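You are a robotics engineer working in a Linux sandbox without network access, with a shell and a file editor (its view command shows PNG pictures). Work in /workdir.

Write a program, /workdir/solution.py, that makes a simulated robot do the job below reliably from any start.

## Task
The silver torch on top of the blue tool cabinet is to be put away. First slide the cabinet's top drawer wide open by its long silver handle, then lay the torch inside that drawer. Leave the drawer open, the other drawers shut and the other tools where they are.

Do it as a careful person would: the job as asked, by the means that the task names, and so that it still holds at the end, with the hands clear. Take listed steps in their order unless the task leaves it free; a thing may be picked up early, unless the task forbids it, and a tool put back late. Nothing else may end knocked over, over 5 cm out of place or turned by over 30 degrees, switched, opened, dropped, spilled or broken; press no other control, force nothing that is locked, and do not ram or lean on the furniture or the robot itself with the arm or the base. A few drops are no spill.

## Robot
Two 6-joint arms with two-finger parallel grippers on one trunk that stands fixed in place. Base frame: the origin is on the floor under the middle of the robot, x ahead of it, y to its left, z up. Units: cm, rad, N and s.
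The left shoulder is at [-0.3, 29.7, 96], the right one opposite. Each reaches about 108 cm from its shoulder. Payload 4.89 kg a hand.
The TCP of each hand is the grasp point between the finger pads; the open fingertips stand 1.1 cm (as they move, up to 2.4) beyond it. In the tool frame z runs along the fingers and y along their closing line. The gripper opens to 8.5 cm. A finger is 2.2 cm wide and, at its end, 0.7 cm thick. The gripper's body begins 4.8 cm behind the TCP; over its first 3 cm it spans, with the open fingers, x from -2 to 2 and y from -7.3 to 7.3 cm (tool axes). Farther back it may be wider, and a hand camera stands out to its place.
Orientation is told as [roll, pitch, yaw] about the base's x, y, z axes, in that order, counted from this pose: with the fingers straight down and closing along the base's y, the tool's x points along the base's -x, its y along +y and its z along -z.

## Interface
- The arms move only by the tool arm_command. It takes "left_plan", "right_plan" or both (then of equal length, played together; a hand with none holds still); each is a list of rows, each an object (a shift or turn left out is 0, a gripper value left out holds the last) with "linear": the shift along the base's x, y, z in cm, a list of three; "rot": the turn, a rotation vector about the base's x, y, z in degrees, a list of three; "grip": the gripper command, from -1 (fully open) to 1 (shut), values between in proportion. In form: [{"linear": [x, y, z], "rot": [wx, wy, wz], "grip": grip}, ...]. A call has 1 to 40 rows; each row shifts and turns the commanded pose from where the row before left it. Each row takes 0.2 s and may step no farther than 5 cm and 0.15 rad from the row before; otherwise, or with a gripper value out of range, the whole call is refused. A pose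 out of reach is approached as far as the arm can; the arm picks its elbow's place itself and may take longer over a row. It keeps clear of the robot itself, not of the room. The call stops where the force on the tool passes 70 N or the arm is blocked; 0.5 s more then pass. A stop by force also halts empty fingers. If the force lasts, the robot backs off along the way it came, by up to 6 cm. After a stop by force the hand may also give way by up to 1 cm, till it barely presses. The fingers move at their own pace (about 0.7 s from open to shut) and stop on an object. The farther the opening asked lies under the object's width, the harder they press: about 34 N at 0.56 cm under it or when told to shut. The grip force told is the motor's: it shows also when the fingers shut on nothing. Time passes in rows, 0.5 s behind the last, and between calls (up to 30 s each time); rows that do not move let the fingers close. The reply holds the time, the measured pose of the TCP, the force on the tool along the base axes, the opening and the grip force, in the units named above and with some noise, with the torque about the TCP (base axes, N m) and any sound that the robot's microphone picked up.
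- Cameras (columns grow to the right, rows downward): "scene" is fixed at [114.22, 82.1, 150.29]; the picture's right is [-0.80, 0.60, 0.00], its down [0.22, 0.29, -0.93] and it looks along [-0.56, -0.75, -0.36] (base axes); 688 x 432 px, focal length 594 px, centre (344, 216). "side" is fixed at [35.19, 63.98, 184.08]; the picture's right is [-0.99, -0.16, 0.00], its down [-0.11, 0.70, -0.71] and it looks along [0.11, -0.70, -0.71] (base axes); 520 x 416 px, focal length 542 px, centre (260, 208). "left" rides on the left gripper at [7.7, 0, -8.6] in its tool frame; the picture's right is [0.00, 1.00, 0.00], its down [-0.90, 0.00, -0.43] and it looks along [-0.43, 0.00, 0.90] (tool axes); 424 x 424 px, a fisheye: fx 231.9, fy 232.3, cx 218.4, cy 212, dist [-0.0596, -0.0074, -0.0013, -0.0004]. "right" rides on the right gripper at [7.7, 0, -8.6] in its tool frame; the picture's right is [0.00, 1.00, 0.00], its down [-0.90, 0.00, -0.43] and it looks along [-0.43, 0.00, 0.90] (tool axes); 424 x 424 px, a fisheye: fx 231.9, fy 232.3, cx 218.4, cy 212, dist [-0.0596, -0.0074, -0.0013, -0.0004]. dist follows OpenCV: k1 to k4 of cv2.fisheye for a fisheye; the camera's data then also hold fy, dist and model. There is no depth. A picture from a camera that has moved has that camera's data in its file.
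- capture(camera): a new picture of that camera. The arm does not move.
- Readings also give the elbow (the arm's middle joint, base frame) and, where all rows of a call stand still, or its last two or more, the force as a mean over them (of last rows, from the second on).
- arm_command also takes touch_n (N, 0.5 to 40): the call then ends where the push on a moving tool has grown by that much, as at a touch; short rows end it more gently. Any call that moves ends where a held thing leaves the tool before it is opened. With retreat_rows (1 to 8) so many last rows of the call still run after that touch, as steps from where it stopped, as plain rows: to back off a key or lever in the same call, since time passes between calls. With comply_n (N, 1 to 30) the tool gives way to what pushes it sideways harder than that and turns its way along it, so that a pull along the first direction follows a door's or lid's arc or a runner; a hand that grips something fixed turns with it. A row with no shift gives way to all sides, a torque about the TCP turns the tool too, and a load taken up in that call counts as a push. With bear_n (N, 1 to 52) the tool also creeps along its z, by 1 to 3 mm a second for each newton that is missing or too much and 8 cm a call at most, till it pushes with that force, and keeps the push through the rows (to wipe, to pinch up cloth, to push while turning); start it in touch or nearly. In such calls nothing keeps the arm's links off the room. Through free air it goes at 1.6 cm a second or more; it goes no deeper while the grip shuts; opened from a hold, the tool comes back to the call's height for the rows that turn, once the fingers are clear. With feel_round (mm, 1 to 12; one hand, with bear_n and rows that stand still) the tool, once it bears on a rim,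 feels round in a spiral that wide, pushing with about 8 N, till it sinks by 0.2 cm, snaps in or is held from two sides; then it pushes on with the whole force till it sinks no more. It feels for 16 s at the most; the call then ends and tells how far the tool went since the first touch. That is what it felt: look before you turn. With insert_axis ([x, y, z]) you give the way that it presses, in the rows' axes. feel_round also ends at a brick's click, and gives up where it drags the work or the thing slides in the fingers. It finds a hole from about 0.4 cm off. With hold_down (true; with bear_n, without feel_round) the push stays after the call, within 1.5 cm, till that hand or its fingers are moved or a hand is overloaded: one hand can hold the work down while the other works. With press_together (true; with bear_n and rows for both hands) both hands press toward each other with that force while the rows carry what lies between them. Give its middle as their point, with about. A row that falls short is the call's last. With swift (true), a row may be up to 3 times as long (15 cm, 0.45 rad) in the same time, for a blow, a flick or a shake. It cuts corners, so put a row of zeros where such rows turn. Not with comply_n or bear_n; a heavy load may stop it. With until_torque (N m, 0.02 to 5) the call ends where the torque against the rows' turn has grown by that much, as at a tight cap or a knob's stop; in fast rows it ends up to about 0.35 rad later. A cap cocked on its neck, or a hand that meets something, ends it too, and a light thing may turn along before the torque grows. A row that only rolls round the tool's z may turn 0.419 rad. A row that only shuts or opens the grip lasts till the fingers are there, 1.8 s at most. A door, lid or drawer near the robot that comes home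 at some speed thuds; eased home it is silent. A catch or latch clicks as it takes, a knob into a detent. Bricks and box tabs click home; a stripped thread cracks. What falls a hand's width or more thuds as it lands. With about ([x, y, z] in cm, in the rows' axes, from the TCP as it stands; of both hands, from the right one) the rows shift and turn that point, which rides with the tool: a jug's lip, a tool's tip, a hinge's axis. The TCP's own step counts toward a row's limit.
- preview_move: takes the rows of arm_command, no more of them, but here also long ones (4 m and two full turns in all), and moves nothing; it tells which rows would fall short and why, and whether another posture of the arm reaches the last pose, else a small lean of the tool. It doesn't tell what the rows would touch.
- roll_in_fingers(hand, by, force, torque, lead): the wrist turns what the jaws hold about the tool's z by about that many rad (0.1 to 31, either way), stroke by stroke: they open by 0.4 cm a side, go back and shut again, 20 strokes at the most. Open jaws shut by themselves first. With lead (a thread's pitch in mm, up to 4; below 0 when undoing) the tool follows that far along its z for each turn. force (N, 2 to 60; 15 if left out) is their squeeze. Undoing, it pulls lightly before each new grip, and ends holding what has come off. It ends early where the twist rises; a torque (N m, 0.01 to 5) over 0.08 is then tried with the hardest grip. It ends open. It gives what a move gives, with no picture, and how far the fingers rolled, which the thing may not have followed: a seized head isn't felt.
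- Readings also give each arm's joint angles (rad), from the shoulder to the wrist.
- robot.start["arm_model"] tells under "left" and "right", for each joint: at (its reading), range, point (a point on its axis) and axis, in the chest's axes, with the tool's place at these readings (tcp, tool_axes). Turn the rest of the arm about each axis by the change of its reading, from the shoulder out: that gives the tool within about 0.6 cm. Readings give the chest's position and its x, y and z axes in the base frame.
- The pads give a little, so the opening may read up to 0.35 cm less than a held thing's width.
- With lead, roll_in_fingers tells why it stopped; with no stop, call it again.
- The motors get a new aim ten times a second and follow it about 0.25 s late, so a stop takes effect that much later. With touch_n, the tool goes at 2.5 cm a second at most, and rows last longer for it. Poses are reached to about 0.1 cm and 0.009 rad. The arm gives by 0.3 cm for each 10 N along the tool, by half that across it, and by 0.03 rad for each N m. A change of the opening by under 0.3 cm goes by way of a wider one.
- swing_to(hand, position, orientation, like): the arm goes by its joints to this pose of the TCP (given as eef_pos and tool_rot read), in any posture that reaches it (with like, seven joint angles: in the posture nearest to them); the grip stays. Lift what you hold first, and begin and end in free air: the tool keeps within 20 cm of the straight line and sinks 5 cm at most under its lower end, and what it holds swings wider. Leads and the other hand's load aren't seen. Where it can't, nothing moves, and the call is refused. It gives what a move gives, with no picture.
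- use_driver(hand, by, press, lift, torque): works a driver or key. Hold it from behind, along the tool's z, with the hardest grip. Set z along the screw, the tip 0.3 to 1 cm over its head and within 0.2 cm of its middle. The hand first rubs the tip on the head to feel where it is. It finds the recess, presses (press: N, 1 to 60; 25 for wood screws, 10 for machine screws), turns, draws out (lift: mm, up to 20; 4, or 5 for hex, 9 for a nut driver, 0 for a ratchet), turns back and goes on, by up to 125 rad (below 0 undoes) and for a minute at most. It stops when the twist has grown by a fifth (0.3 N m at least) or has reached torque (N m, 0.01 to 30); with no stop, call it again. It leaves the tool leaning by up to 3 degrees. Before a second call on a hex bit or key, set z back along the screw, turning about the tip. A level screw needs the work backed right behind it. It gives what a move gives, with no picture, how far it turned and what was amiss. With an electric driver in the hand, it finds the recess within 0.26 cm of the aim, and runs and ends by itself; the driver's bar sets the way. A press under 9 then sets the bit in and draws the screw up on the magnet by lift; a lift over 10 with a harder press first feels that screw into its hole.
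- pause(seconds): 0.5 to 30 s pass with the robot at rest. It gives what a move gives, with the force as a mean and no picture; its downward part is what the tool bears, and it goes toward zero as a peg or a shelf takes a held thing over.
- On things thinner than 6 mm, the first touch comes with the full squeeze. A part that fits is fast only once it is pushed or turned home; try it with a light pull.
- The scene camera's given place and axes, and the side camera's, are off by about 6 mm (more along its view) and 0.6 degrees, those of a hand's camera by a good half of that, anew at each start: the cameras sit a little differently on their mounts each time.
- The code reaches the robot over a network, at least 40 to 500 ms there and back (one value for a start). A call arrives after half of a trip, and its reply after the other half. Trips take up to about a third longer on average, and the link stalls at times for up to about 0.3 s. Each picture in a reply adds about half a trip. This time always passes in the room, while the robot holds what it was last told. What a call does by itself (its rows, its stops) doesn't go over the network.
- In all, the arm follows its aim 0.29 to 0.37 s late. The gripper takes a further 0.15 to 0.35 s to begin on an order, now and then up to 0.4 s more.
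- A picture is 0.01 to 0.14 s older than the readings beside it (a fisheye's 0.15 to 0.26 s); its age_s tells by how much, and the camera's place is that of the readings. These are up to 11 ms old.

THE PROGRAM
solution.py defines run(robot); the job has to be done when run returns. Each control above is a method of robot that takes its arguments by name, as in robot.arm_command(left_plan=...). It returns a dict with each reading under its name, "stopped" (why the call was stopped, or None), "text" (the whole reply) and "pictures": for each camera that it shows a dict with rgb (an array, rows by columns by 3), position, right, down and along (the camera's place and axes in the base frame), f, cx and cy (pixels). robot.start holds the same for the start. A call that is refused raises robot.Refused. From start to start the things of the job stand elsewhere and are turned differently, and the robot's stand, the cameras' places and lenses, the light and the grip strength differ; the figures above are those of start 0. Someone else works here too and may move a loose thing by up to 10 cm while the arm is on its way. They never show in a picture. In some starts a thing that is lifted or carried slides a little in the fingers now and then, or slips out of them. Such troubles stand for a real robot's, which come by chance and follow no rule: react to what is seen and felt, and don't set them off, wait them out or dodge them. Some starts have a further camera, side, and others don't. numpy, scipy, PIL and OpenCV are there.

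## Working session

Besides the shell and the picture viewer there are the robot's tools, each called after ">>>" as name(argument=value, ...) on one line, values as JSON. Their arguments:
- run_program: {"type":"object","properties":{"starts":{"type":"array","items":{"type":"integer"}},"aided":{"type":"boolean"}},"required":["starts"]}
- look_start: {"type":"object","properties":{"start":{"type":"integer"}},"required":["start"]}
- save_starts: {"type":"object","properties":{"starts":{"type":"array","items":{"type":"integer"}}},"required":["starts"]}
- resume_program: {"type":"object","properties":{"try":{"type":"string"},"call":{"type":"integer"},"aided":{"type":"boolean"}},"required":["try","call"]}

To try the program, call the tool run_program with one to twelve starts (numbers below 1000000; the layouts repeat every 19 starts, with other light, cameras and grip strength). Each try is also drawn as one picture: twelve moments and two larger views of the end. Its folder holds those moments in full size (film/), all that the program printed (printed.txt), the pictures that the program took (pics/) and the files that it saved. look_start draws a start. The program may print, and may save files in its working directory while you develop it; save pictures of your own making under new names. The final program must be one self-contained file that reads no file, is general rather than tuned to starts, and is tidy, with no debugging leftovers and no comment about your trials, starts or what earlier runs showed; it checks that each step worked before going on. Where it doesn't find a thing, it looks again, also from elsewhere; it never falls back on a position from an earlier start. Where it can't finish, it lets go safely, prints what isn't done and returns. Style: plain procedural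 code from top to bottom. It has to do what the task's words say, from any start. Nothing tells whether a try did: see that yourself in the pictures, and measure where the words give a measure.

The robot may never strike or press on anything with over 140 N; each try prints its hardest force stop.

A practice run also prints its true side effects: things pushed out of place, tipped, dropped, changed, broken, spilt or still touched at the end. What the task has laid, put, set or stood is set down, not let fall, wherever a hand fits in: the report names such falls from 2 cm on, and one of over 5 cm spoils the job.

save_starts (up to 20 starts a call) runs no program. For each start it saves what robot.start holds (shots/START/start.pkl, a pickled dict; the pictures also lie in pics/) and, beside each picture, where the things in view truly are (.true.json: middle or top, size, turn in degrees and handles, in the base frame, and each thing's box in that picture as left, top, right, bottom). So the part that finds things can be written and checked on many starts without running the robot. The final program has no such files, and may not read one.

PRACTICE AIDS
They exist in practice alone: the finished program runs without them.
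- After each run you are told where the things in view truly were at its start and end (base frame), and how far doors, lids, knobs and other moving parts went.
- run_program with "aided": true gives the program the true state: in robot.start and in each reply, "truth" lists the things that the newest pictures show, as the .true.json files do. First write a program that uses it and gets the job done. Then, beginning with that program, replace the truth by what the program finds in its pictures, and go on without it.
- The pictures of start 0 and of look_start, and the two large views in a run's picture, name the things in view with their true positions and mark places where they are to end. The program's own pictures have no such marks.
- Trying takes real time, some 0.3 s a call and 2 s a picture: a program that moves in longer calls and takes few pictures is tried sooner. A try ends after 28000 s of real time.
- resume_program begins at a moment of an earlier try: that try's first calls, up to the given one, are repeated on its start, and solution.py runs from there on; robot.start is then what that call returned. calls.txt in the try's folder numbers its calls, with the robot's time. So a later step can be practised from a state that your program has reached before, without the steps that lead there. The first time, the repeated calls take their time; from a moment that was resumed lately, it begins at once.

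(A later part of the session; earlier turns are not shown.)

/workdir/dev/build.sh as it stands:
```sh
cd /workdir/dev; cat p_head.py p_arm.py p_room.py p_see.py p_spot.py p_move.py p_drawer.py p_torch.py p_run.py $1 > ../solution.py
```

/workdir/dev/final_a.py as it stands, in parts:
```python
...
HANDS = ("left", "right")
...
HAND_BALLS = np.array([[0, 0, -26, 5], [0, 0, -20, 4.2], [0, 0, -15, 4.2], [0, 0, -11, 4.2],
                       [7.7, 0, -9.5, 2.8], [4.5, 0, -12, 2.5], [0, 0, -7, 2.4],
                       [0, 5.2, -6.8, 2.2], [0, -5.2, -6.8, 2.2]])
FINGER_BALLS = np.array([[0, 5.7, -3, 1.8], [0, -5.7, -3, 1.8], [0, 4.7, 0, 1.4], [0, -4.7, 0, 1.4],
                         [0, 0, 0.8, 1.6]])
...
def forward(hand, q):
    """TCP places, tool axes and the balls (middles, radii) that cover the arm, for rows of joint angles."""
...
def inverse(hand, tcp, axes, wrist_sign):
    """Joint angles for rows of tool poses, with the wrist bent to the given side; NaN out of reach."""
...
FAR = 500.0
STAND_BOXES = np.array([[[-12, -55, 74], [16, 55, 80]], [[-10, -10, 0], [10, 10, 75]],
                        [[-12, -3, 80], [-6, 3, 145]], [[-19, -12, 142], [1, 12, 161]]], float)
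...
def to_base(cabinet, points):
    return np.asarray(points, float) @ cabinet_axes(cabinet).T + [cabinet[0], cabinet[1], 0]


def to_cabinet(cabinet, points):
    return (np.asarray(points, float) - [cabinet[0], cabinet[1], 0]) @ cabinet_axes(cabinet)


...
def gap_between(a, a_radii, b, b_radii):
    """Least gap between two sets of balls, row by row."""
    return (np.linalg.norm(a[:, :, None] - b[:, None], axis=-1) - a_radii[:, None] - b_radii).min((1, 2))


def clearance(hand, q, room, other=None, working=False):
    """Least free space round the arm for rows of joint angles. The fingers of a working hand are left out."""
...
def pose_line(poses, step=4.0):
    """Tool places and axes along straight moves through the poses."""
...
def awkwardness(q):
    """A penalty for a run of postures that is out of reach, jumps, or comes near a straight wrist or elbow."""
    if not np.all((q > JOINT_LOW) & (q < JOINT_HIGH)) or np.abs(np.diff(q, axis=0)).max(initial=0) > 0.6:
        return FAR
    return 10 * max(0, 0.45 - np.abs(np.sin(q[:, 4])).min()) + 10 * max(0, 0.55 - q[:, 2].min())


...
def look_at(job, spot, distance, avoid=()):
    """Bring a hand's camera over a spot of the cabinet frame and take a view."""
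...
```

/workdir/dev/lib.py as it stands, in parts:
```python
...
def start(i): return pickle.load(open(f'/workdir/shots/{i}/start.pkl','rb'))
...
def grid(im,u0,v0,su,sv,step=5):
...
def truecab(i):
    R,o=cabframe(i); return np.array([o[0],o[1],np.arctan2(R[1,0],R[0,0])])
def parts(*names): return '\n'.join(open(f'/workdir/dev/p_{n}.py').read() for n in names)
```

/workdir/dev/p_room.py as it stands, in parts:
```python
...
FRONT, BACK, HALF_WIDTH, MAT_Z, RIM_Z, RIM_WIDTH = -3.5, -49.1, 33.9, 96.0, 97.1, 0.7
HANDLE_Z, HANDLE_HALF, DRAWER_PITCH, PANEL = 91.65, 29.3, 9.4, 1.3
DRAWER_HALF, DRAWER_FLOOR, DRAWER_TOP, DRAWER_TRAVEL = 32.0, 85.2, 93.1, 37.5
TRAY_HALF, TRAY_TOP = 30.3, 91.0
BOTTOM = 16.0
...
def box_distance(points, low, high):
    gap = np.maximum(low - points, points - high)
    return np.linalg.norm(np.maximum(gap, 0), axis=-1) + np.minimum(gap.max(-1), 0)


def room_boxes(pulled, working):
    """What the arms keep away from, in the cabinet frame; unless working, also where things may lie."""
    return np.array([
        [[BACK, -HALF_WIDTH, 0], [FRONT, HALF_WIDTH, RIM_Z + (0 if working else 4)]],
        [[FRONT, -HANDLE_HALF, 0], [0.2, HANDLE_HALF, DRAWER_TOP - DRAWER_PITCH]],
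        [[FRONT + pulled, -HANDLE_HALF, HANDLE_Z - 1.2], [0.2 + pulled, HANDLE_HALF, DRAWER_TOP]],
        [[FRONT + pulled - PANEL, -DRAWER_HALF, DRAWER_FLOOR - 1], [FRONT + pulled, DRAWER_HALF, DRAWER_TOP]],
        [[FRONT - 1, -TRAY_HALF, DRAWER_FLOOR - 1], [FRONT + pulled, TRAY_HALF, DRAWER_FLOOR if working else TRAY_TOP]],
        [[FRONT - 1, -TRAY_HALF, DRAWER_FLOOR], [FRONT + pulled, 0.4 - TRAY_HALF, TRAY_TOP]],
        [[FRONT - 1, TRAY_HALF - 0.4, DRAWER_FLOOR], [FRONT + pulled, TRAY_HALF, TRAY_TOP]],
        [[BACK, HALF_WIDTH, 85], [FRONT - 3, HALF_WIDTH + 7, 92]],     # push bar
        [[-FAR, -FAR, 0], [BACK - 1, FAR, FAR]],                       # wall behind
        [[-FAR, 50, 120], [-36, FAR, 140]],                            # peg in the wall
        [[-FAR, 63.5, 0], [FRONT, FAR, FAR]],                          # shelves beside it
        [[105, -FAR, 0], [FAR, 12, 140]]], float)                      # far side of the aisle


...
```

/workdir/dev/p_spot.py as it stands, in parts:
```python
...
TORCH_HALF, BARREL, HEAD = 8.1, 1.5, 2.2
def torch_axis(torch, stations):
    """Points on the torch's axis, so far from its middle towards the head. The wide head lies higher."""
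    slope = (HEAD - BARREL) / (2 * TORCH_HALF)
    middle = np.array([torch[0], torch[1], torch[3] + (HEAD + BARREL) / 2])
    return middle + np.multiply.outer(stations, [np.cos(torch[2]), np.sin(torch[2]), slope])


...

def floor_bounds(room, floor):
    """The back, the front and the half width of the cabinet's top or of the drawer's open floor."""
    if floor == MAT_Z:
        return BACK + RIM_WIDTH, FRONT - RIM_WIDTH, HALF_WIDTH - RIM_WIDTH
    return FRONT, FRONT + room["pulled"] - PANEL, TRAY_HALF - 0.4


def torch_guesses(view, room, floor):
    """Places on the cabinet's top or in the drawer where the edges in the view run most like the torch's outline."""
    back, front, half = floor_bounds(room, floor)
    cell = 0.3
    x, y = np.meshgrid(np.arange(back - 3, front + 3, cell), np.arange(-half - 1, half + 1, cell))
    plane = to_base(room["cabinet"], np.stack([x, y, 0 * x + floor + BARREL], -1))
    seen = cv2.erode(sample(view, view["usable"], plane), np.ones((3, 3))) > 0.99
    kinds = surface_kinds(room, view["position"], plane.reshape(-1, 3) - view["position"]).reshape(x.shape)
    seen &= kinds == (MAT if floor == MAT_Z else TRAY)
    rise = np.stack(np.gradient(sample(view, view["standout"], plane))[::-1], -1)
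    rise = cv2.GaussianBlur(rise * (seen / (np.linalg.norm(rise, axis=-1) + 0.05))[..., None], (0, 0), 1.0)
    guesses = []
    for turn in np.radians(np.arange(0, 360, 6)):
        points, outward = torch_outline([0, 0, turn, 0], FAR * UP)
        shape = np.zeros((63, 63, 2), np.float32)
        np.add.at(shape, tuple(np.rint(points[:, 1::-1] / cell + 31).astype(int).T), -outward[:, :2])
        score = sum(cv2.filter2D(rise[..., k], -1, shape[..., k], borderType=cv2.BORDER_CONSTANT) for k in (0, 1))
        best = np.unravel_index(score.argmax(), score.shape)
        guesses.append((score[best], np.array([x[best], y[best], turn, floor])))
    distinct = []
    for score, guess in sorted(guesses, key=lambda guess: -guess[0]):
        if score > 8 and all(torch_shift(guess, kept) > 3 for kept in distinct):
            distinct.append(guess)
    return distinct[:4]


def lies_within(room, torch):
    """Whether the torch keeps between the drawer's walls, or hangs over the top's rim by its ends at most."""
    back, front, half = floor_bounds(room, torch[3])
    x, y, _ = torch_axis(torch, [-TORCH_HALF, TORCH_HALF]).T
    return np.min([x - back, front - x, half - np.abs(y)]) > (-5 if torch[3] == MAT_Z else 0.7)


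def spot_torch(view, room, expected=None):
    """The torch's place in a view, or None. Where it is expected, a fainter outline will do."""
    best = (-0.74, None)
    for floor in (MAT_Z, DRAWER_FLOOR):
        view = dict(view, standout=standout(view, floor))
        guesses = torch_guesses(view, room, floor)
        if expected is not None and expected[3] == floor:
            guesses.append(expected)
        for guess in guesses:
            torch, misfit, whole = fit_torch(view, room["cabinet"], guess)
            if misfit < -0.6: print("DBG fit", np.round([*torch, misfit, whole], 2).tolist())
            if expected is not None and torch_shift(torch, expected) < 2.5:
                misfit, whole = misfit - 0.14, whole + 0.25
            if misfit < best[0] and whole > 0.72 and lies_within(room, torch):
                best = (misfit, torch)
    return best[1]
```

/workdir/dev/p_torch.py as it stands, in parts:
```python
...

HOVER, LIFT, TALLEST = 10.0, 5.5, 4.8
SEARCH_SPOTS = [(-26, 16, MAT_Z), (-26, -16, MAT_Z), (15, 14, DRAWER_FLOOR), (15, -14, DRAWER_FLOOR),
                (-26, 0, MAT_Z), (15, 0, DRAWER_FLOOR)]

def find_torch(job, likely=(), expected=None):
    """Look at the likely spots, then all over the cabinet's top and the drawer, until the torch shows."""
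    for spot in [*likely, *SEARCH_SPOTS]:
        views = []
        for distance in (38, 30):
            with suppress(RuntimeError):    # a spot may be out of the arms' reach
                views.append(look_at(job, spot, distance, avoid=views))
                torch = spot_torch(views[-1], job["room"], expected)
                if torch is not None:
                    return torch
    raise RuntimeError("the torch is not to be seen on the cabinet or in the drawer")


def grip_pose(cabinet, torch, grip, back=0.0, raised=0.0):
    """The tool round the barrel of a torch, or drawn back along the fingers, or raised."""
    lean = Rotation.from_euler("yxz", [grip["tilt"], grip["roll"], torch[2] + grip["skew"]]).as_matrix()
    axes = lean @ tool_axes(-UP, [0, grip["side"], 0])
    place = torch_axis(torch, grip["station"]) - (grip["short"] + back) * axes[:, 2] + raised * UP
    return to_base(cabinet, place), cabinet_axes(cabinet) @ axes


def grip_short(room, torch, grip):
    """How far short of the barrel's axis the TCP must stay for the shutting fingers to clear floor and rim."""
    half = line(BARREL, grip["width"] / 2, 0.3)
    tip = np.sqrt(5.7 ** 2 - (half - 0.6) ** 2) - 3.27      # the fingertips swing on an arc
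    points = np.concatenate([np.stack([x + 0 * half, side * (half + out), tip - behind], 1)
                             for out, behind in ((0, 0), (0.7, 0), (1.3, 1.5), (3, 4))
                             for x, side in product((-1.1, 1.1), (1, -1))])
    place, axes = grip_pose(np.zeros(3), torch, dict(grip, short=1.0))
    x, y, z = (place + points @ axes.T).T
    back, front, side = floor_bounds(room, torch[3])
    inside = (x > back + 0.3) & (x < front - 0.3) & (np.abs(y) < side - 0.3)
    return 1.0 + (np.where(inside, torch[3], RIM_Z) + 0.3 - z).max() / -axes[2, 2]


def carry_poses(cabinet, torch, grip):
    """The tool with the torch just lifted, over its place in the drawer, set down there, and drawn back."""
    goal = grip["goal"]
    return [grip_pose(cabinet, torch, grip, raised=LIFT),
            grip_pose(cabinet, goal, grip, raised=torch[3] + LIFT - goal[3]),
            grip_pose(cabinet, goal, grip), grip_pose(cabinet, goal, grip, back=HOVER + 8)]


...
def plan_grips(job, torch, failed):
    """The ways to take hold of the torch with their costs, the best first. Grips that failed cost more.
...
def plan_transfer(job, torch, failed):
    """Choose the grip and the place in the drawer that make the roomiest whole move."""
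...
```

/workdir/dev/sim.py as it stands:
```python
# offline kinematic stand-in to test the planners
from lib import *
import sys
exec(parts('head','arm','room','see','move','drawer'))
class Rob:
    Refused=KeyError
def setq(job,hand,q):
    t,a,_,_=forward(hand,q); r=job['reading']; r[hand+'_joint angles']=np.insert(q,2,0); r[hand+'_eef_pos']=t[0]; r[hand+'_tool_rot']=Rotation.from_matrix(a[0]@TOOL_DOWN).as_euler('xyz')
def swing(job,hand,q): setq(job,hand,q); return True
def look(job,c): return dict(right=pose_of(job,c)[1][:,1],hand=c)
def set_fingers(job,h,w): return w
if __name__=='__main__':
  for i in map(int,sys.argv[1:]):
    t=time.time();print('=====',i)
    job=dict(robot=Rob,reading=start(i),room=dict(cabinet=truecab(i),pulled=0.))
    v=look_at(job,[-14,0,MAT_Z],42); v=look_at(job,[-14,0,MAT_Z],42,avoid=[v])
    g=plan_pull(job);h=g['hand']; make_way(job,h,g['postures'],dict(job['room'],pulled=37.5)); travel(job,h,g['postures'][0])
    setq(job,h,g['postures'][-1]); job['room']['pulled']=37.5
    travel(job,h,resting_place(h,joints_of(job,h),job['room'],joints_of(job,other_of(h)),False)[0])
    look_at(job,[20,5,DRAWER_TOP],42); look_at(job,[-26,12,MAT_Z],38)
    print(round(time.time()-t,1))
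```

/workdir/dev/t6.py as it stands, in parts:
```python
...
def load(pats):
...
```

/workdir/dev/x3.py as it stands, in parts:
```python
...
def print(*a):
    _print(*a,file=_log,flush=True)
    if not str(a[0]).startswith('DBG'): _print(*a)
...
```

```bash
cd /workdir/dev; cat t6.py; cat > rv.py <<'EOF'
# rebuild views from a run's saved pictures
import json,glob,numpy as np
from PIL import Image
import lib
def mk(G,f,opening=8.5):
    p=json.load(open(f[:-4]+'.json'));p={k:(np.array(v) if isinstance(v,list) else v) for k,v in p.items()}
    p['rgb']=np.array(Image.open(f).convert('RGB'));hand=f[:-4].split('_')[-1]
    y=p['right'];z=-0.43*p['down']+0.9*p['along'];z/=np.linalg.norm(z);ax=G['tool_axes'](z,y)
    tcp=p['position']-ax@G['CAMERA_PLACE'];q=G['inverse'](hand,tcp,ax,1)[0]
    r={'pictures':{hand:p}}
    for h in G['HANDS']:
        r[h+'_joint angles']=np.insert(np.nan_to_num(q) if h==hand else np.array([-1.5,-0.7,1.4,0.7,1.57,0]),2,0);r[h+'_opening']=opening
    return G['make_view'](r,hand)
def pics(run): return [f for f in sorted(glob.glob(f'/workdir/runs/{run}/pics/*.png'),key=lambda f:int(f.split('/')[-1].split('_')[0])) if '/000_' not in f]
def room(G,run):
    cab=lib.truecab(int(run.split('start')[1])%19)
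    px=[G['pixel_set'](mk(G,f),60000) for f in pics(run)[:2]]
    c=G['fit_cabinet'](G['fit_cabinet'](cab,px,2,60)[0],px,0.5,60)[0]
    return {'cabinet':c,'pulled':37.5},cab
EOF
cat > t9.py <<'EOF'
import sys,numpy as np,lib,rv
G={};exec(lib.parts('head','arm','room','see','spot'),G)
for run,n in (('015_start205',20),('015_start209',20)):
    room,cab=rv.room(G,run);print(run,room,cab)
    for f in rv.pics(run)[3:n]:
        print(f.split('/')[-1],'->',G['spot_torch'](rv.mk(G,f),room))
print(G['to_cabinet'](lib.truecab(205%19),[57.4,-6.7,86.8]),np.radians(162)-lib.truecab(205%19)[2])
print(G['to_cabinet'](lib.truecab(209%19),[67.5,-16.8,98.2]),np.radians(-20)-lib.truecab(209%19)[2])
EOF
OMP_NUM_THREADS=1 python3 t9.py
```

```text
# detector statistics over logged views, for given parameter settings
from lib import *
import sys
exec(parts('head','arm','room','see','spot'))
from t5 import truetorch
def load(pats):
    out=[]
    for f in sorted(sum([glob.glob(a) for a in pats],[])):
        c,r,room,st=pickle.load(open(f,'rb'))
        if room is None or not r['truth']: continue
        v=make_view(r,c);tt=truetorch(r['truth'],room['cabinet']);vis=d=0
        if tt is not None:
            pts,_=torch_outline(tt,to_cabinet(room['cabinet'],v['position']));vis=sample(v,v['usable'],to_base(room['cabinet'],pts)[None]).mean()
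            d=np.linalg.norm(to_base(room['cabinet'],torch_axis(tt,0))-v['position'])
        out.append((f[8:-4],v,room,tt,vis,d))
    return out
def allfits(view,room):
    fits=[]
    for floor in (MAT_Z,DRAWER_FLOOR):
        view=dict(view,standout=standout(view,floor));fits+=[fit_torch(view,room['cabinet'],g) for g in torch_guesses(view,room,floor)]
    return sorted(fits,key=lambda f:f[1])
def stats(data,verbose=False):
    R={96.:[],85.2:[]};B={96.:[0],85.2:[0]}
    for tag,v,room,tt,vis,d in data:
        fits=allfits(v,room)
        for f in fits:
            if tt is None or np.linalg.norm(to_base(room['cabinet'],torch_axis(f[0],0)-torch_axis(tt,0))-to_base(room['cabinet'],[0,0,0]))>7:
                B[f[0][3]].append(f[2])
                if verbose and f[2]>0.55: print('  false',tag,np.round(f[0],1),round(f[1],2),round(f[2],2))
        if vis<0.97 or d>50: continue
        good=[f for f in fits if torch_shift(f[0],tt)<3];flip=[f for f in fits if np.hypot(*(f[0]-tt)[:2])<=5 and torch_shift(f[0],tt)>=3]
        if not good: row=[0,-1,9,9,9]
        else:
            g=good[0][0]-tt;c,s=np.cos(tt[2]),np.sin(tt[2]);row=[good[0][2],(flip[0][1] if flip else 0)-good[0][1],abs(g[0]*c+g[1]*s),abs(g[1]*c-g[0]*s),abs(np.degrees(wrap(g[2])))]
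        R[tt[3]].append(row)
        if verbose and (row[0]<0.75 or row[1]<0.06 or row[3]>0.8): print('  weak',tag,tt[3],round(d),np.round(row,2))
    for k in R:
        a=np.array(R[k]);print(f'  floor {k} n {len(a)} q low',np.round(np.sort(a[:,0])[:4],2),'flipgap',np.round(np.sort(a[:,1])[:3],2),'err med',np.round(np.median(a[:,2:],0),2),'max',np.round(a[:,2:].max(0),2),'false',np.round(np.sort(B[k])[::-1][:3],2),flush=True)
if __name__=='__main__':
    data=load(sys.argv[1].split(','))
    for setting in sys.argv[2:]:
        exec(setting);print(setting);stats(data,len(sys.argv)==3)
015_start205 {'cabinet': array([67.02009392, -3.22054029,  2.36196468]), 'pulled': 37.5} [67.         -3.4         2.35619449]
DBG fit [-37.36, 26.71, 5.66, 96.0, -0.99, 1.0]
DBG fit [-36.97, 26.27, 2.45, 96.0, -0.73, 0.74]
069_right.png -> [-37.35740387  26.70930211   5.66382316  96.        ]
DBG fit [-37.3, 26.96, 5.66, 96.0, -0.99, 1.0]
DBG fit [-37.28, 26.95, 2.41, 96.0, -0.65, 0.46]
DBG fit [-37.3, 26.97, 5.66, 96.0, -0.99, 1.0]
077_right.png -> [-37.29873894  26.96606443   5.66123787  96.        ]
DBG fit [3.93, 8.99, 0.47, 85.2, -0.97, 1.0]
DBG fit [4.26, 9.25, 3.72, 85.2, -0.78, 0.71]
096_right.png -> None
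DBG fit [4.16, 9.76, 0.48, 85.2, -0.93, 1.0]
DBG fit [4.44, 9.99, 3.55, 85.2, -0.7, 0.7]
102_right.png -> None
DBG fit [5.14, 10.09, 3.48, 85.2, -0.61, 0.53]
108_right.png -> None
DBG fit [5.62, 10.48, 3.5, 85.2, -0.6, 0.39]
115_right.png -> None
122_right.png -> None
132_right.png -> None
DBG fit [4.62, 9.19, 0.45, 85.2, -0.85, 0.99]
DBG fit [5.04, 9.31, 3.65, 85.2, -0.68, 0.81]
DBG fit [4.9, 9.21, 3.69, 85.2, -0.64, 0.7]
145_left.png -> [ 4.61728356  9.19312303  0.45451865 85.2       ]
DBG fit [3.99, 8.95, 0.44, 85.2, -0.8, 0.83]
152_left.png -> None
DBG fit [4.76, 9.65, 0.45, 85.2, -0.89, 0.99]
DBG fit [5.04, 9.66, 3.52, 85.2, -0.75, 0.76]
159_right.png -> [ 4.76485329  9.64619362  0.4474888  85.2       ]
DBG fit [3.99, 8.95, 0.46, 85.2, -0.8, 0.76]
169_left.png -> None
DBG fit [4.74, 9.65, 0.46, 85.2, -0.9, 0.99]
DBG fit [4.92, 9.82, 3.54, 85.2, -0.76, 0.75]
DBG fit [4.94, 9.63, 3.65, 85.2, -0.76, 0.8]
178_right.png -> [ 4.73863737  9.65381576  0.45908615 85.2       ]
DBG fit [4.0, 8.97, 0.45, 85.2, -0.83, 0.81]
DBG fit [4.39, 9.03, 3.66, 85.2, -0.62, 0.49]
188_left.png -> None
DBG fit [4.81, 9.63, 0.43, 85.2, -0.89, 0.99]
DBG fit [4.93, 9.86, 3.56, 85.2, -0.77, 0.81]
196_right.png -> [ 4.80830668  9.63126446  0.43496978 85.2       ]
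DBG fit [3.92, 9.18, 0.47, 85.2, -0.85, 0.97]
208_right.png -> None
DBG fit [3.83, 9.15, 0.46, 85.2, -0.91, 0.99]
DBG fit [4.13, 9.33, 3.64, 85.2, -0.73, 0.72]
214_right.png -> None
015_start209 {'cabinet': array([70.58549831, -6.90537988,  2.35445358]), 'pulled': 37.5} [70.6        -6.9         2.35619449]
DBG fit [-18.77, 17.59, 3.53, 96.0, -0.9, 1.0]
DBG fit [-18.91, 17.43, 0.52, 96.0, -0.71, 0.66]
062_right.png -> [-18.76526395  17.58771594   3.5331512   96.        ]
DBG fit [-18.65, 17.95, 3.52, 96.0, -0.99, 1.0]
DBG fit [-19.28, 17.74, 0.31, 96.0, -0.72, 0.61]
072_right.png -> [-18.65018117  17.9455508    3.52046338  96.        ]
DBG fit [-5.0, 9.61, 3.63, 96.0, -0.92, 0.95]
DBG fit [-5.41, 9.49, 0.61, 96.0, -0.76, 0.75]
DBG fit [-7.95, 7.78, 3.78, 96.0, -0.61, 0.67]
DBG fit [-5.3, 9.5, 0.38, 96.0, -0.71, 0.73]
DBG fit [-7.28, 9.88, 3.66, 85.2, -0.71, 0.88]
DBG fit [-7.36, 9.88, 0.56, 85.2, -0.67, 0.84]
088_right.png -> None
DBG fit [-4.74, 9.46, 3.65, 96.0, -0.86, 0.97]
DBG fit [-5.3, 9.26, 0.59, 96.0, -0.74, 0.75]
095_right.png -> None
DBG fit [-4.94, 9.47, 3.63, 96.0, -0.79, 0.83]
DBG fit [4.62, 7.64, 3.67, 85.2, -0.69, 0.69]
DBG fit [4.31, 7.64, 0.44, 85.2, -0.6, 0.65]
DBG fit [4.35, 8.4, 3.49, 85.2, -0.77, 0.9]
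DBG fit [4.84, 7.69, 3.69, 85.2, -0.69, 0.66]
101_right.png -> None
DBG fit [5.57, 6.3, 3.46, 85.2, -0.74, 0.8]
DBG fit [5.1, 5.88, 0.51, 85.2, -0.61, 0.7]
DBG fit [5.66, 6.39, 3.46, 85.2, -0.74, 0.8]
DBG fit [5.09, 5.88, 0.51, 85.2, -0.61, 0.7]
107_right.png -> [ 5.65581616  6.38594291  3.46491052 85.2       ]
114_left.png -> None
DBG fit [-5.18, 9.39, 3.63, 96.0, -0.96, 1.0]
DBG fit [-5.8, 9.45, 0.47, 96.0, -0.8, 0.89]
DBG fit [-7.26, 8.35, 3.63, 96.0, -0.76, 0.73]
121_right.png -> [-7.25876436  8.34807055  3.62903778 96.        ]
DBG fit [-4.9, 9.59, 3.65, 96.0, -0.61, 0.28]
DBG fit [-5.41, 9.31, 3.63, 96.0, -0.6, 0.22]
129_right.png -> None
DBG fit [-4.99, 9.47, 3.61, 96.0, -0.78, 0.75]
DBG fit [4.3, 8.41, 3.48, 85.2, -0.81, 0.91]
DBG fit [3.46, 7.71, 0.58, 85.2, -0.61, 0.6]
DBG fit [4.29, 8.41, 3.48, 85.2, -0.81, 0.91]
135_right.png -> None
DBG fit [5.71, 6.46, 3.46, 85.2, -0.73, 0.81]
DBG fit [4.78, 5.92, 0.52, 85.2, -0.61, 0.58]
DBG fit [5.52, 6.31, 3.46, 85.2, -0.74, 0.8]
141_right.png -> None
DBG fit [-34.78, -1.24, 1.28, 96.0, -0.65, 0.53]
DBG fit [-34.9, -1.27, 4.48, 96.0, -0.67, 0.47]
147_right.png -> None
157_right.png -> None
162_left.png -> None
172_left.png -> None
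176_left.png -> None
182_left.png -> None
[ 4.45477272  9.12167748 86.8       ] 0.47123889803846897
[-4.80832611  9.19238816 98.2       ] -2.705260340591211
```

```bash
cd /workdir/dev; cat > m15.py <<'EOF'
import sys,numpy as np,lib,rv
from PIL import Image
G={};exec(lib.parts('head','arm','room','see','spot'),G)
run='015_start205';room,cab=rv.room(G,run)
ims=[]
for n in ('152_left','145_left','096_right'):
    v=rv.mk(G,f'/workdir/runs/{run}/pics/{n}.png');print(G['to_cabinet'](cab,v['position']))
    x,y=np.meshgrid(np.arange(-15,20,0.07),np.arange(-15,35,0.07))
    P=G['to_base'](cab,np.stack([x,y,0*x+85.2],-1))
    im=G['sample'](v,v['rgb'],P);im=255*(im/255)**0.55
    ims.append(lib.grid(im,-15,-15,0.07,0.07))
o=Image.new('RGB',(sum(i.size[0] for i in ims),ims[0].size[1]));k=0
for i in ims:o.paste(i,(k,0));k+=i.size[0]
o.save('z.png')
EOF
python3 m15.py; cat sim6.py
```

```text
[ 13.52695272  13.49866845 103.93      ]
[ 14.96237949  13.90171932 123.08      ]
[ 19.1343095    2.58801082 123.31      ]
import sim
from sim import *
exec(parts('spot','torch'),sim.__dict__)
import io,contextlib
rng=np.random.default_rng(int(sys.argv[1]))
for i in map(int,sys.argv[3:]):
    cab=truecab(i);job=dict(reading=start(i),room=dict(cabinet=cab,pulled=37.5));out=[];n=0;t=time.time()
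    while n<int(sys.argv[2]):
        tt=np.array([rng.uniform(-3,26),rng.uniform(-8,24),rng.uniform(0,6.28),85.2])
        e=sim.torch_axis(tt,[-8.35,8.35])
        if np.abs(e[:,1]).max()>28 or e[:,0].min()<-7 or e[:,0].max()>31: continue
        n+=1
        try:
            with contextlib.redirect_stdout(io.StringIO()): p=sim.plan_transfer(job,tt,[])
            out.append('s' if p['skew'] else '.')
        except RuntimeError: out.append(f'[{tt[0]:.0f},{tt[1]:.0f},{np.degrees(tt[2]):.0f}]')
    print(i,''.join(out),round((time.time()-t)/n,1),flush=True)
```

View /workdir/dev/z.png

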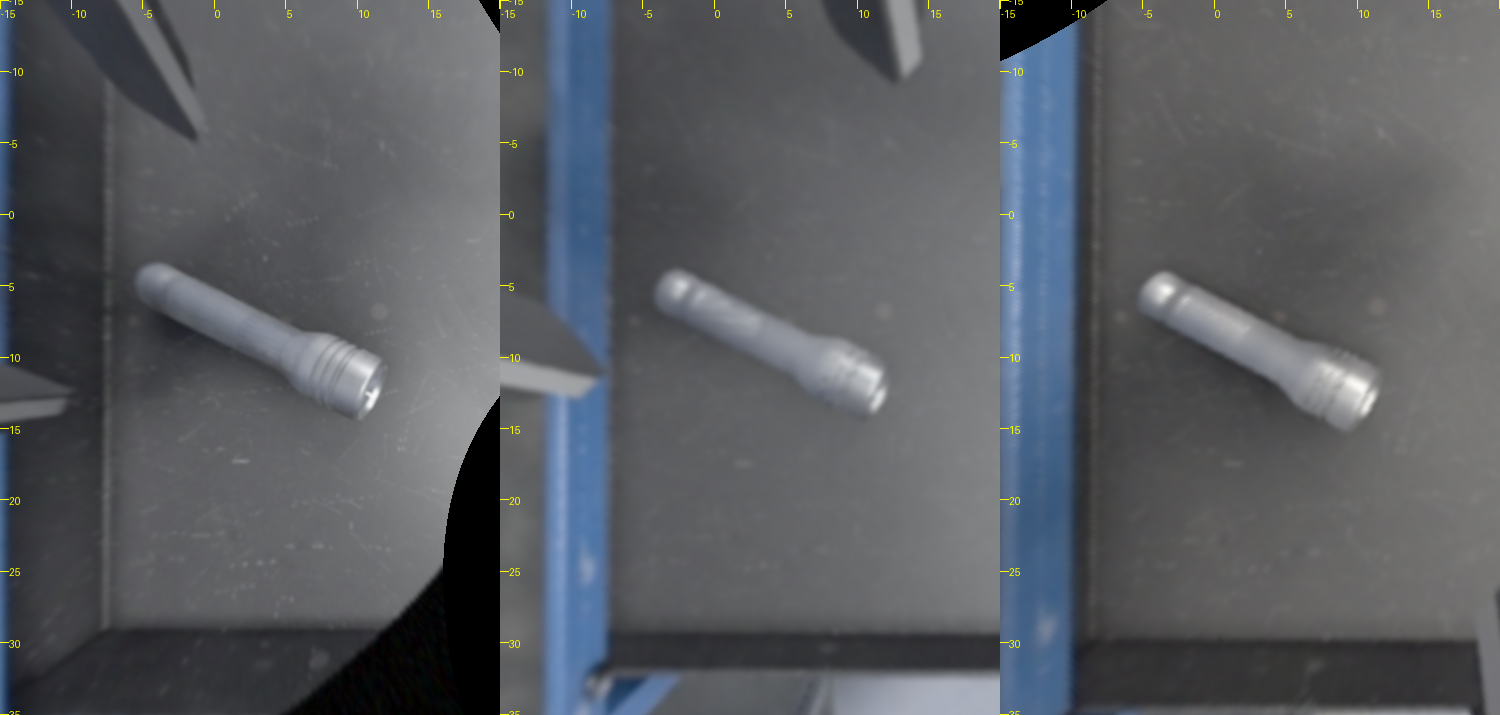

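```bash
cd /workdir/dev; mkdir -p v2; cp p_*.py v2/; python3 - <<'EOF'
import re
def sub(f,a,b):
    s=open(f).read();assert s.count(a)==1,(f,a,s.count(a));open(f,'w').write(s.replace(a,b))
sub('p_room.py',"TRAY_HALF, TRAY_TOP = 30.3, 91.0","TRAY_HALF, TRAY_DEPTH, TRAY_TOP = 30.3, 40.7, 91.0")
sub('p_room.py','''def room_boxes(''','''def floor_corners(floor, pulled=0.0):
    """Opposite corners (x, y) of the mat on the cabinet's top, or of the floor of the drawer."""
    if floor == MAT_Z:
        return np.array([[BACK + RIM_WIDTH, RIM_WIDTH - HALF_WIDTH], [FRONT - RIM_WIDTH, HALF_WIDTH - RIM_WIDTH]])
    front = FRONT + pulled - PANEL
    return np.array([[front - TRAY_DEPTH, 0.4 - TRAY_HALF], [front, TRAY_HALF - 0.4]])


def room_boxes(''')
sub('p_spot.py','''    """Points on the torch's axis, so far from its middle towards the head. The wide head lies higher."""
    slope = (HEAD - BARREL) / (2 * TORCH_HALF)
    middle = np.array([torch[0], torch[1], torch[3] + (HEAD + BARREL) / 2])
    return middle + np.multiply.outer(stations, [np.cos(torch[2]), np.sin(torch[2]), slope])
''','''    """Points on the torch's axis, so far from its middle towards the head. An end across the rim lies higher."""
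    ends = torch[:2] + np.outer([-TORCH_HALF, TORCH_HALF], [np.cos(torch[2]), np.sin(torch[2])])
    heights = torch[3] + np.array([BARREL, HEAD])
    if torch[3] == MAT_Z:
        heights += np.clip(box_distance(ends, *floor_corners(MAT_Z)), 0, RIM_Z - MAT_Z)
    tail, head = np.column_stack([ends, heights])
    return (tail + head) / 2 + np.multiply.outer(stations, (head - tail) / (2 * TORCH_HALF))
''')
s=open('p_spot.py').read()
a=s.index('def floor_bounds');b=s.index('def torch_guesses');s=s[:a]+s[b:]
open('p_spot.py','w').write(s)
sub('p_spot.py','''    back, front, half = floor_bounds(room, floor)
    cell = 0.3
    x, y = np.meshgrid(np.arange(back - 3, front + 3, cell), np.arange(-half - 1, half + 1, cell))
''','''    low, high = floor_corners(floor, room["pulled"])
    cell = 0.3
    x, y = np.meshgrid(np.arange(low[0] - 3, high[0] + 3, cell), np.arange(low[1] - 3, high[1] + 3, cell))
''')
sub('p_spot.py','''    """Whether the torch keeps between the drawer's walls, or hangs over the top's rim by its ends at most."""
    back, front, half = floor_bounds(room, torch[3])
    x, y, _ = torch_axis(torch, [-TORCH_HALF, TORCH_HALF]).T
    return np.min([x - back, front - x, half - np.abs(y)]) > (-5 if torch[3] == MAT_Z else 0.7)
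''','''    """Whether the torch can rest there: with its middle over the cabinet's top, or all between the drawer's walls."""
    stations, beyond = ([0], 2.5) if torch[3] == MAT_Z else ([-TORCH_HALF, TORCH_HALF], 0.5)
    corners = floor_corners(torch[3], room["pulled"])
    outside = box_distance(torch_axis(torch, stations)[:, :2], *corners)
    return outside.max() < beyond and (torch[3] == MAT_Z or outside.mean() < -0.7)
''')
sub('p_torch.py','''    x, y, z = (place + points @ axes.T).T
    back, front, side = floor_bounds(room, torch[3])
    inside = (x > back + 0.3) & (x < front - 0.3) & (np.abs(y) < side - 0.3)
    return 1.0 + (np.where(inside, torch[3], RIM_Z) + 0.3 - z).max() / -axes[2, 2]
''','''    points = place + points @ axes.T
    inside = box_distance(points[:, :2], *floor_corners(torch[3], room["pulled"])) < -0.3
    return 1.0 + (np.where(inside, torch[3], RIM_Z) + 0.3 - points[:, 2]).max() / -axes[2, 2]
''')
sub('p_torch.py','''    goal = grip["goal"]
    return [grip_pose(cabinet, torch, grip, raised=LIFT),
            grip_pose(cabinet, goal, grip, raised=torch[3] + LIFT - goal[3]),
''','''    goal, lift = grip["goal"], LIFT if torch[3] == MAT_Z else LIFT_INSIDE
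    return [grip_pose(cabinet, torch, grip, raised=lift),
            grip_pose(cabinet, goal, grip, raised=torch[3] + lift - goal[3]),
''')
sub('p_torch.py',"HOVER, LIFT, TALLEST = 10.0, 5.5, 4.8","HOVER, LIFT, LIFT_INSIDE, TALLEST = 10.0, 5.5, 2.5, 4.8")
EOF
grep -n floor_bounds p_*.py; OMP_NUM_THREADS=1 python3 t9.py | grep -v DBG; cat sim.py sim3.py
```

```text
p_spot_v1.py:85:def floor_bounds(room, floor):
p_spot_v1.py:94:    back, front, half = floor_bounds(room, floor)
015_start205 {'cabinet': array([67.02009392, -3.22054029,  2.36196468]), 'pulled': 37.5} [67.         -3.4         2.35619449]
069_right.png -> [-37.36289829  26.71259901   5.66353244  96.        ]
077_right.png -> [-37.29639718  26.97212003   5.66140086  96.        ]
096_right.png -> [ 3.94044754  8.99614189  0.46866811 85.2       ]
102_right.png -> [ 4.16839357  9.76238144  0.48175581 85.2       ]
108_right.png -> None
115_right.png -> None
122_right.png -> None
132_right.png -> None
145_left.png -> [ 4.62834538  9.18539819  0.4551421  85.2       ]
152_left.png -> [ 3.9749253   8.94969025  0.44331076 85.2       ]
159_right.png -> [ 4.77734989  9.65592325  0.44549288 85.2       ]
169_left.png -> [ 3.98587525  8.94563753  0.45358118 85.2       ]
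178_right.png -> [ 4.73347641  9.64899185  0.45837062 85.2       ]
188_left.png -> [ 4.00034421  8.97041399  0.44946384 85.2       ]
196_right.png -> [ 4.80649142  9.63618527  0.43247487 85.2       ]
208_right.png -> [ 3.91023474  9.1790422   0.46663711 85.2       ]
214_right.png -> [ 3.83770294  9.16038304  0.46361441 85.2       ]
015_start209 {'cabinet': array([70.58549831, -6.90537988,  2.35445358]), 'pulled': 37.5} [70.6        -6.9         2.35619449]
062_right.png -> [-18.76782263  17.58933467   3.53237167  96.        ]
072_right.png -> [-18.64162553  17.94448267   3.52025383  96.        ]
088_right.png -> [-4.88382288  9.55337509  3.61862255 96.        ]
095_right.png -> [-4.58738503  9.46157839  3.64057218 96.        ]
101_right.png -> [-5.38374693  9.50244215  3.64519846 96.        ]
107_right.png -> [ 5.72165569  6.40574302  3.46061259 85.2       ]
114_left.png -> None
121_right.png -> [-4.94320993  9.31589921  3.6167931  96.        ]
129_right.png -> None
135_right.png -> [ 4.27558429  8.41571682  3.48197238 85.2       ]
141_right.png -> [-5.5105073   9.35442577  3.59166215 96.        ]
147_right.png -> None
157_right.png -> None
162_left.png -> None
172_left.png -> None
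176_left.png -> None
182_left.png -> None
[ 4.45477272  9.12167748 86.8       ] 0.47123889803846897
[-4.80832611  9.19238816 98.2       ] -2.705260340591211
# offline kinematic stand-in to test the planners
from lib import *
import sys
exec(parts('head','arm','room','see','move','drawer'))
class Rob:
    Refused=KeyError
def setq(job,hand,q):
    t,a,_,_=forward(hand,q); r=job['reading']; r[hand+'_joint angles']=np.insert(q,2,0); r[hand+'_eef_pos']=t[0]; r[hand+'_tool_rot']=Rotation.from_matrix(a[0]@TOOL_DOWN).as_euler('xyz')
def swing(job,hand,q): setq(job,hand,q); return True
def look(job,c): return dict(right=pose_of(job,c)[1][:,1],hand=c)
def set_fingers(job,h,w): return w
if __name__=='__main__':
  for i in map(int,sys.argv[1:]):
    t=time.time();print('=====',i)
    job=dict(robot=Rob,reading=start(i),room=dict(cabinet=truecab(i),pulled=0.))
    v=look_at(job,[-14,0,MAT_Z],42); v=look_at(job,[-14,0,MAT_Z],42,avoid=[v])
    g=plan_pull(job);h=g['hand']; make_way(job,h,g['postures'],dict(job['room'],pulled=37.5)); travel(job,h,g['postures'][0])
    setq(job,h,g['postures'][-1]); job['room']['pulled']=37.5
    travel(job,h,resting_place(h,joints_of(job,h),job['room'],joints_of(job,other_of(h)),False)[0])
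    look_at(job,[20,5,DRAWER_TOP],42); look_at(job,[-26,12,MAT_Z],38)
    print(round(time.time()-t,1))
from sim2 import *
import sim2,io,contextlib
rng=np.random.default_rng(int(sys.argv[1]))
for i in map(int,sys.argv[3:]):
    cab=truecab(i);t0=truetorch(truth(i).values(),cab);job=dict(reading=start(i),room=dict(cabinet=cab,pulled=37.5));out=[];n=0;t=time.time()
    while n<int(sys.argv[2]):
        a=rng.uniform(0,6.28);d=rng.uniform(6,10);tt=t0+[d*np.cos(a),d*np.sin(a),rng.uniform(-.5,.5),0]
        e=torch_axis(tt,[-8.35,8.35])
        if np.abs(e[:,1]).max()>31 or e[:,0].min()<-46 or e[:,0].max()>-6.5: continue
        n+=1
        try:
            with contextlib.redirect_stdout(io.StringIO()): p=plan_transfer(job,tt,[])
            out.append('s' if p['skew'] else '.')
        except RuntimeError: out.append(f'[{tt[0]:.0f},{tt[1]:.0f},{np.degrees(tt[2]+cab[2])%180:.0f}]')
    print(i,''.join(out),round((time.time()-t)/n,1),flush=True)
```

```bash
cd /workdir/dev; python3 - <<'EOF'
def sub(f,a,b):
    s=open(f).read();assert s.count(a)==1,(f,a,s.count(a));open(f,'w').write(s.replace(a,b))
s=open('p_spot.py').read()
a=s.index('def lies_within');b=s.index('def spot_torch')
s=s[:a]+'''def lies_within(room, torch):
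    """Whether the torch can rest there: with its middle over the cabinet's top, or between the drawer's walls."""
    corners = floor_corners(torch[3], room["pulled"])
    tail, middle, head = box_distance(torch_axis(torch, [-TORCH_HALF, 0, TORCH_HALF])[:, :2], *corners)
    return middle < 2.5 if torch[3] == MAT_Z else middle < -0.7 and max(tail, head) < 1.0


'''+s[b:]
open('p_spot.py','w').write(s)
s=open('p_torch.py').read()
a=s.index('def find_torch');b=s.index('def grip_pose')
s=s[:a]+'''def look_for_torch(job, spot, expected):
    """Look at a spot from above, and once more from nearer if need be. Returns the torch's place, or None."""
    views = []
    for distance in (38, 30):
        with suppress(RuntimeError):    # a spot may be out of the arms' reach
            views.append(look_at(job, spot, distance, avoid=views))
            torch = spot_torch(views[-1], job["room"], expected)
            if torch is not None:
                return torch
    return None


def find_torch(job, likely=(), expected=None):
    """Look at the likely spots, then all over the cabinet's top and the drawer, until the torch shows."""
    for spot in [*likely, *SEARCH_SPOTS]:
        torch = look_for_torch(job, spot, expected)
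        if torch is not None and np.linalg.norm(torch[:2] - spot[:2]) > 18:     # seen aslant, its height is unsure
            surer = look_for_torch(job, torch[[0, 1, 3]], expected)
            torch = torch if surer is None else surer
        if torch is not None:
            return torch
    raise RuntimeError("the torch is not to be seen on the cabinet or in the drawer")


'''+s[b:]
open('p_torch.py','w').write(s)
EOF
cat > sim7.py <<'EOF'
# coverage of grips for fallen torches: drawer (d) or rim (r)
import sim
from sim import *
exec(parts('spot','torch'),sim.__dict__)
import io,contextlib
kind=sys.argv[1];N=int(sys.argv[2]);res=[]
for i in map(int,sys.argv[3:]):
    rng=np.random.default_rng(i)
    cab=truecab(i);job=dict(reading=start(i),room=dict(cabinet=cab,pulled=37.5));out=[];n=0;t=time.time()
    while n<N:
        if kind=='d':
            tt=np.array([rng.uniform(-6,30),rng.uniform(-20,28),rng.uniform(0,6.28),85.2])
            e=sim.torch_axis(tt,[-8.35,8.35])
            if np.abs(e[:,1]).max()>28.3 or e[:,0].min()<-6.5 or e[:,0].max()>31: continue
        else: tt=np.array([rng.uniform(-11,-4),rng.uniform(-8,26),rng.uniform(0,6.28),96.])
        n+=1
        try:
            with contextlib.redirect_stdout(io.StringIO()): p=sim.plan_transfer(job,tt,[])
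            out.append('s' if p['skew'] else '.');res.append((i,*tt,1))
        except RuntimeError: out.append(f'[{tt[0]:.0f},{tt[1]:.0f},{np.degrees(tt[2]):.0f}]');res.append((i,*tt,0))
    print(i,round(np.degrees(cab[2])),''.join(out),round((time.time()-t)/n,1),flush=True)
np.save(f'cov_{kind}_{sys.argv[3]}.npy',res)
EOF
export OMP_NUM_THREADS=1; (python3 sim7.py d 14 0 1 2 3 4 5 6 7 8 9 > a.txt; python3 sim7.py r 6 0 1 2 3 4 5 6 7 8 9 >> a.txt) & (python3 sim7.py d 14 10 11 12 13 14 15 16 17 18 > b.txt; python3 sim7.py r 6 10 11 12 13 14 15 16 17 18 >> b.txt); wait; cat a.txt b.txt
```

```text
0 135 ..........[-3,20,283]... 2.5
1 135 .........s.s.. 2.5
2 135 .[-3,9,262]..........s. 2.3
3 135 [-3,-9,288]..........s.s 2.6
4 135 ...s.......... 2.5
5 135 ..[30,11,84]......s.[8,25,200].. 2.5
6 135 ..s........s.. 3.2
7 135 ....s.......[-1,1,86]. 2.9
8 135 ...s..s....... 3.1
9 135 ....[22,27,355]......... 2.9
0 135 ...... 3.2
1 135 ...... 3.0
2 135 ...... 3.7
3 135 ...... 3.1
4 135 ...... 4.1
5 135 ...... 3.5
6 135 ...... 3.2
7 135 ...... 3.1
8 135 ...... 2.3
9 135 ...... 2.1
10 180 [-1,5,49]..[28,-13,268][13,-5,102]s[-0,-8,313][16,-7,54][6,-13,164].[17,-14,84]... 2.5
11 135 .......s.....[-1,15,70] 2.7
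12 90 s............[-2,-1,275] 2.1
13 135 ..[-3,1,294]........... 2.1
14 180 .....[18,-19,55].s...[-3,18,285].. 2.6
15 135 .............. 2.5
16 135 .....[-1,-2,277]........ 2.9
17 -90 ...s.......... 3.4
18 180 ..[-2,-5,265]....s.s.... 2.8
10 180 ...... 6.7
11 135 ...... 3.2
12 90 ...... 3.9
13 135 ...... 3.3
14 180 ...... 3.7
15 135 ...... 3.4
16 135 ...... 3.7
17 -90 ...... 3.0
18 180 ...... 3.3
```

```bash
cd /workdir/runs; for d in $(grep -l -i "slipped" */printed.txt | xargs -n1 dirname); do echo "== $d"; [ -f $d/dbg.txt ] && grep -E "plan|carried|slipped|note|DBG set|DBG fit" $d/dbg.txt | awk '!/DBG fit/ || $0 ~ /-0\.[89]/' | cut -c1-200 | head -24; done 2>&1 | head -150; ls | wc -l
```

```text
== 015_start203
== 015_start205
== 015_start209
65
```

```bash
cd /workdir/runs; ls; for d in */; do n=$(grep -c -E "did not get|slipped|held up|not wide" $d/printed.txt); [ $n -gt 0 ] && echo $d $n; done; grep -h -E "left the|leaves|slid" */dbg.txt | head -20; du -sh /workdir/runs; df -h /workdir | tail -1
```

```text
002_start17
003_start7
006_start0
006_start10
006_start12
006_start17
007_start0
007_start10
007_start12
007_start17
008_start0
008_start10
008_start17
008_start4
009_start0
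010_start1
010_start11
010_start12
010_start13
010_start14
010_start15
010_start2
010_start3
010_start5
010_start6
010_start8
010_start9
011_start100
011_start101
011_start102
011_start103
011_start104
011_start105
011_start106
011_start107
011_start108
011_start109
011_start110
011_start111
012_start101
013_start101
014_start112
014_start113
014_start114
014_start115
014_start116
014_start117
014_start118
014_start2214
014_start3315
014_start4416
014_start55517
014_start666618
015_start200
015_start201
015_start202
015_start203
015_start204
015_start205
015_start206
015_start207
015_start208
015_start209
015_start210
015_start211
015_start202/ 1
015_start203/ 2
015_start205/ 15
015_start206/ 1
015_start209/ 2
015_start211/ 1
DBG   note 132.8 left 0.02 left joints allow a turn about the tool's z of: [0.349, -5.585] | stopped in row 12 (left hand): the held thing left the tool; the commanded pose is now the measured one
DBG carried False stopped in row 12 (left hand): the held thing left the tool; the commanded pose is now the measured one 0.02 [2.4, 0.2, -0.9]
DBG   note 167.6 left 0.0 left joints allow a turn about the tool's z of: [0.349, -5.585] | stopped in row 6 (left hand): the held thing left the tool; the commanded pose is now the measured one
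DBG carried False stopped in row 6 (left hand): the held thing left the tool; the commanded pose is now the measured one 0.0 [0.0, -1.3, 1.0]
DBG   note 205.7 left 0.01 left joints allow a turn about the tool's z of: [0.0, -5.934] | heard: thud | stopped in row 14 (left hand): the held thing left the tool; the commanded pose is now the measured one
DBG carried False stopped in row 14 (left hand): the held thing left the tool; the commanded pose is now the measured one 0.01 [0.0, 0.4, -0.4]
DBG   note 143.8 right 0.0 right joints allow a turn about the tool's z of: [4.887, -1.047] | stopped in row 11 (right hand): the held thing left the tool; the commanded pose is now the measured one
DBG carried False stopped in row 11 (right hand): the held thing left the tool; the commanded pose is now the measured one 0.0 [0.5, -1.3, -0.7]
DBG set [ 11.77 -38.87  15.95] stopped in row 11 (right hand): the held thing left the tool; the commanded pose is now the measured one [0.5, -1.3, -0.7] 0.0
DBG   note 177.6 right 0.0 right joints allow a turn about the tool's z of: [5.236, -0.698] | stopped in row 6 (right hand): the held thing left the tool; the commanded pose is now the measured one
DBG carried False stopped in row 6 (right hand): the held thing left the tool; the commanded pose is now the measured one 0.0 [-0.5, -0.5, 0.5]
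DBG set [ 12.01 -48.48  16.34] stopped in row 6 (right hand): the held thing left the tool; the commanded pose is now the measured one [-0.5, -0.5, 0.5] 0.0
596M	/workdir/runs
/dev/vda        252G  2.2G   79G   3% /grep: 002_start17//printed.txt: No such file or directory
bash: [: -gt: unary operator expected
```

```bash
cd /workdir/dev; cat > sim8.py <<'EOF'
import sim
from sim import *
exec(parts('spot','torch'),sim.__dict__)
for i in (10,14,18): print(i,truecab(i))
i=10;cab=truecab(i);room=dict(cabinet=cab,pulled=37.5);job=dict(reading=start(i),room=room)
for tt in ([13,-5,102],[16,-7,54],[6,-13,164],[17,-14,84]):
    tt=np.array([tt[0],tt[1],np.radians(tt[2]),85.2]);g=sim.plan_grips(job,tt,[]);print(tt,to_base(cab,[*tt[:2],85]),len(g))
    for hand in HANDS:
      for ws in (1,-1):
        best=(-999,)
        for tilt,roll,side in product(np.radians(np.arange(-45,46,15)),np.radians(np.arange(-21,22,7)),(1,-1)):
            grip=dict(tilt=tilt,roll=roll,skew=0,side=side,station=-2.6,short=1.2)
            q=inverse(hand,*pose_line([sim.grip_pose(cab,tt,grip,b) for b in (10,0)]),ws)
            if awkwardness(q)<FAR: best=max(best,(clearance(hand,q,room,working=True).min(),np.degrees(tilt),np.degrees(roll),side,np.round(q[-1],2).tolist()))
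        print('  ',hand,ws,best)
EOF
OMP_NUM_THREADS=1 python3 sim8.py
```

```text
10 [54.8        55.          3.14159265]
14 [59.8        55.          3.14159265]
18 [59.8        50.          3.14159265]
[13.         -5.          1.78023584 85.2       ] [41.8 60.  85. ] 0
   left 1 (np.float64(-0.15570967925834545), np.float64(45.0), np.float64(-21.0), 1, [-0.39, 0.25, 2.26, 2.33, 2.41, -1.83])
   left -1 (np.float64(-0.5504241289421739), np.float64(45.0), np.float64(0.0), 1, [-0.43, 0.45, 1.89, -0.59, -2.33, 1.27])
   right 1 (-999,)
   right -1 (-999,)
[16.        -7.         0.9424778 85.2      ] [38.8 62.  85. ] 0
   left 1 (np.float64(-2.3882013341381496), np.float64(45.0), np.float64(-21.0), -1, [-0.61, 0.34, 2.69, 3.76, 2.06, -0.01])
   left -1 (np.float64(-2.3882013341381496), np.float64(45.0), np.float64(-21.0), 1, [-0.61, 0.14, 2.22, -0.06, -2.06, -0.01])
   right 1 (-999,)
   right -1 (-999,)
[  6.         -13.           2.86233997  85.2       ] [48.8 68.  85. ] 0
   left 1 (np.float64(-1.9804116445441133), np.float64(29.999999999999996), np.float64(21.0), 1, [-0.56, 0.32, 2.04, 2.23, 2.19, -0.7])
   left -1 (np.float64(-3.027424843343696), np.float64(29.999999999999996), np.float64(-21.0), 1, [-0.73, 0.97, 1.09, 4.62, -1.83, 2.11])
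   right 1 (-999,)
   right -1 (-999,)
[ 17.         -14.           1.46607657  85.2       ] [37.8 69.  85. ] 0
   left 1 (np.float64(-2.6970132357263448), np.float64(45.0), np.float64(-21.0), 1, [-0.65, 0.32, 2.47, 3.22, 2.33, -2.65])
   left -1 (np.float64(-2.6970132357263448), np.float64(45.0), np.float64(-21.0), 1, [-0.65, 0.4, 1.93, -0.38, -2.33, 0.49])
   right 1 (-999,)
   right -1 (-999,)
```

```bash
cd /workdir/dev; cat >> sim8.py <<'EOF'
def terms(hand,q,room):
    q=np.atleast_2d(q);_,_,middles,radii=forward(hand,q);wrist=len(radii)-len(HAND_BALLS)-len(FINGER_BALLS);last=len(radii)-len(FINGER_BALLS)
    local=to_cabinet(room['cabinet'],middles[:,2:last])
    print('boxes',[(round(float((box_distance(local,*b)-radii[2:last]).min()),1),int((box_distance(local,*b)-radii[2:last]).argmin())+2) for b in room_boxes(room['pulled'],True)])
    print('stand',[round(float((box_distance(middles[:,4:],*b)-radii[4:]).min()),1) for b in STAND_BOXES])
    print('self',gap_between(middles[:, wrist - 4:], radii[wrist - 4:], middles[:, :7], radii[:7]),gap_between(middles[:, wrist + 2:], radii[wrist + 2:], middles[:, 7:wrist - 3], radii[7:wrist - 3]))
tt=np.array([13,-5,1.78,85.2])
for side in (1,-1):
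    grip=dict(tilt=0,roll=0,skew=0,side=side,station=-2.6,short=1.2)
    q=inverse('left',*sim.grip_pose(cab,tt,grip),1);print(q);terms('left',q,room)
EOF
OMP_NUM_THREADS=1 python3 sim8.py | tail -8
```

```text
[[-0.86211816 -0.01532265  2.31666914  2.3013465   1.57079633 -2.22371081]]
boxes [(9.8, 26), (11.7, 26), (-3.1, 3), (-1.9, 3), (5.2, 3), (13.4, 23), (2.8, 3), (38.9, 3), (56.4, 26), (70.5, 17), (50.7, 8), (50.9, 9)]
stand [19.1, 32.5, 29.8, 18.6]
self [16.91665028] [10.59898987]
[[-0.86211816 -0.01532265  2.31666914  2.3013465   1.57079633  0.91788184]]
boxes [(9.8, 27), (11.7, 27), (-3.1, 3), (-1.9, 3), (5.2, 3), (19.4, 27), (2.8, 3), (36.2, 23), (56.4, 27), (70.0, 23), (50.7, 8), (50.9, 9)]
stand [19.1, 32.5, 29.8, 18.6]
self [16.91665028] [10.59898987]
```

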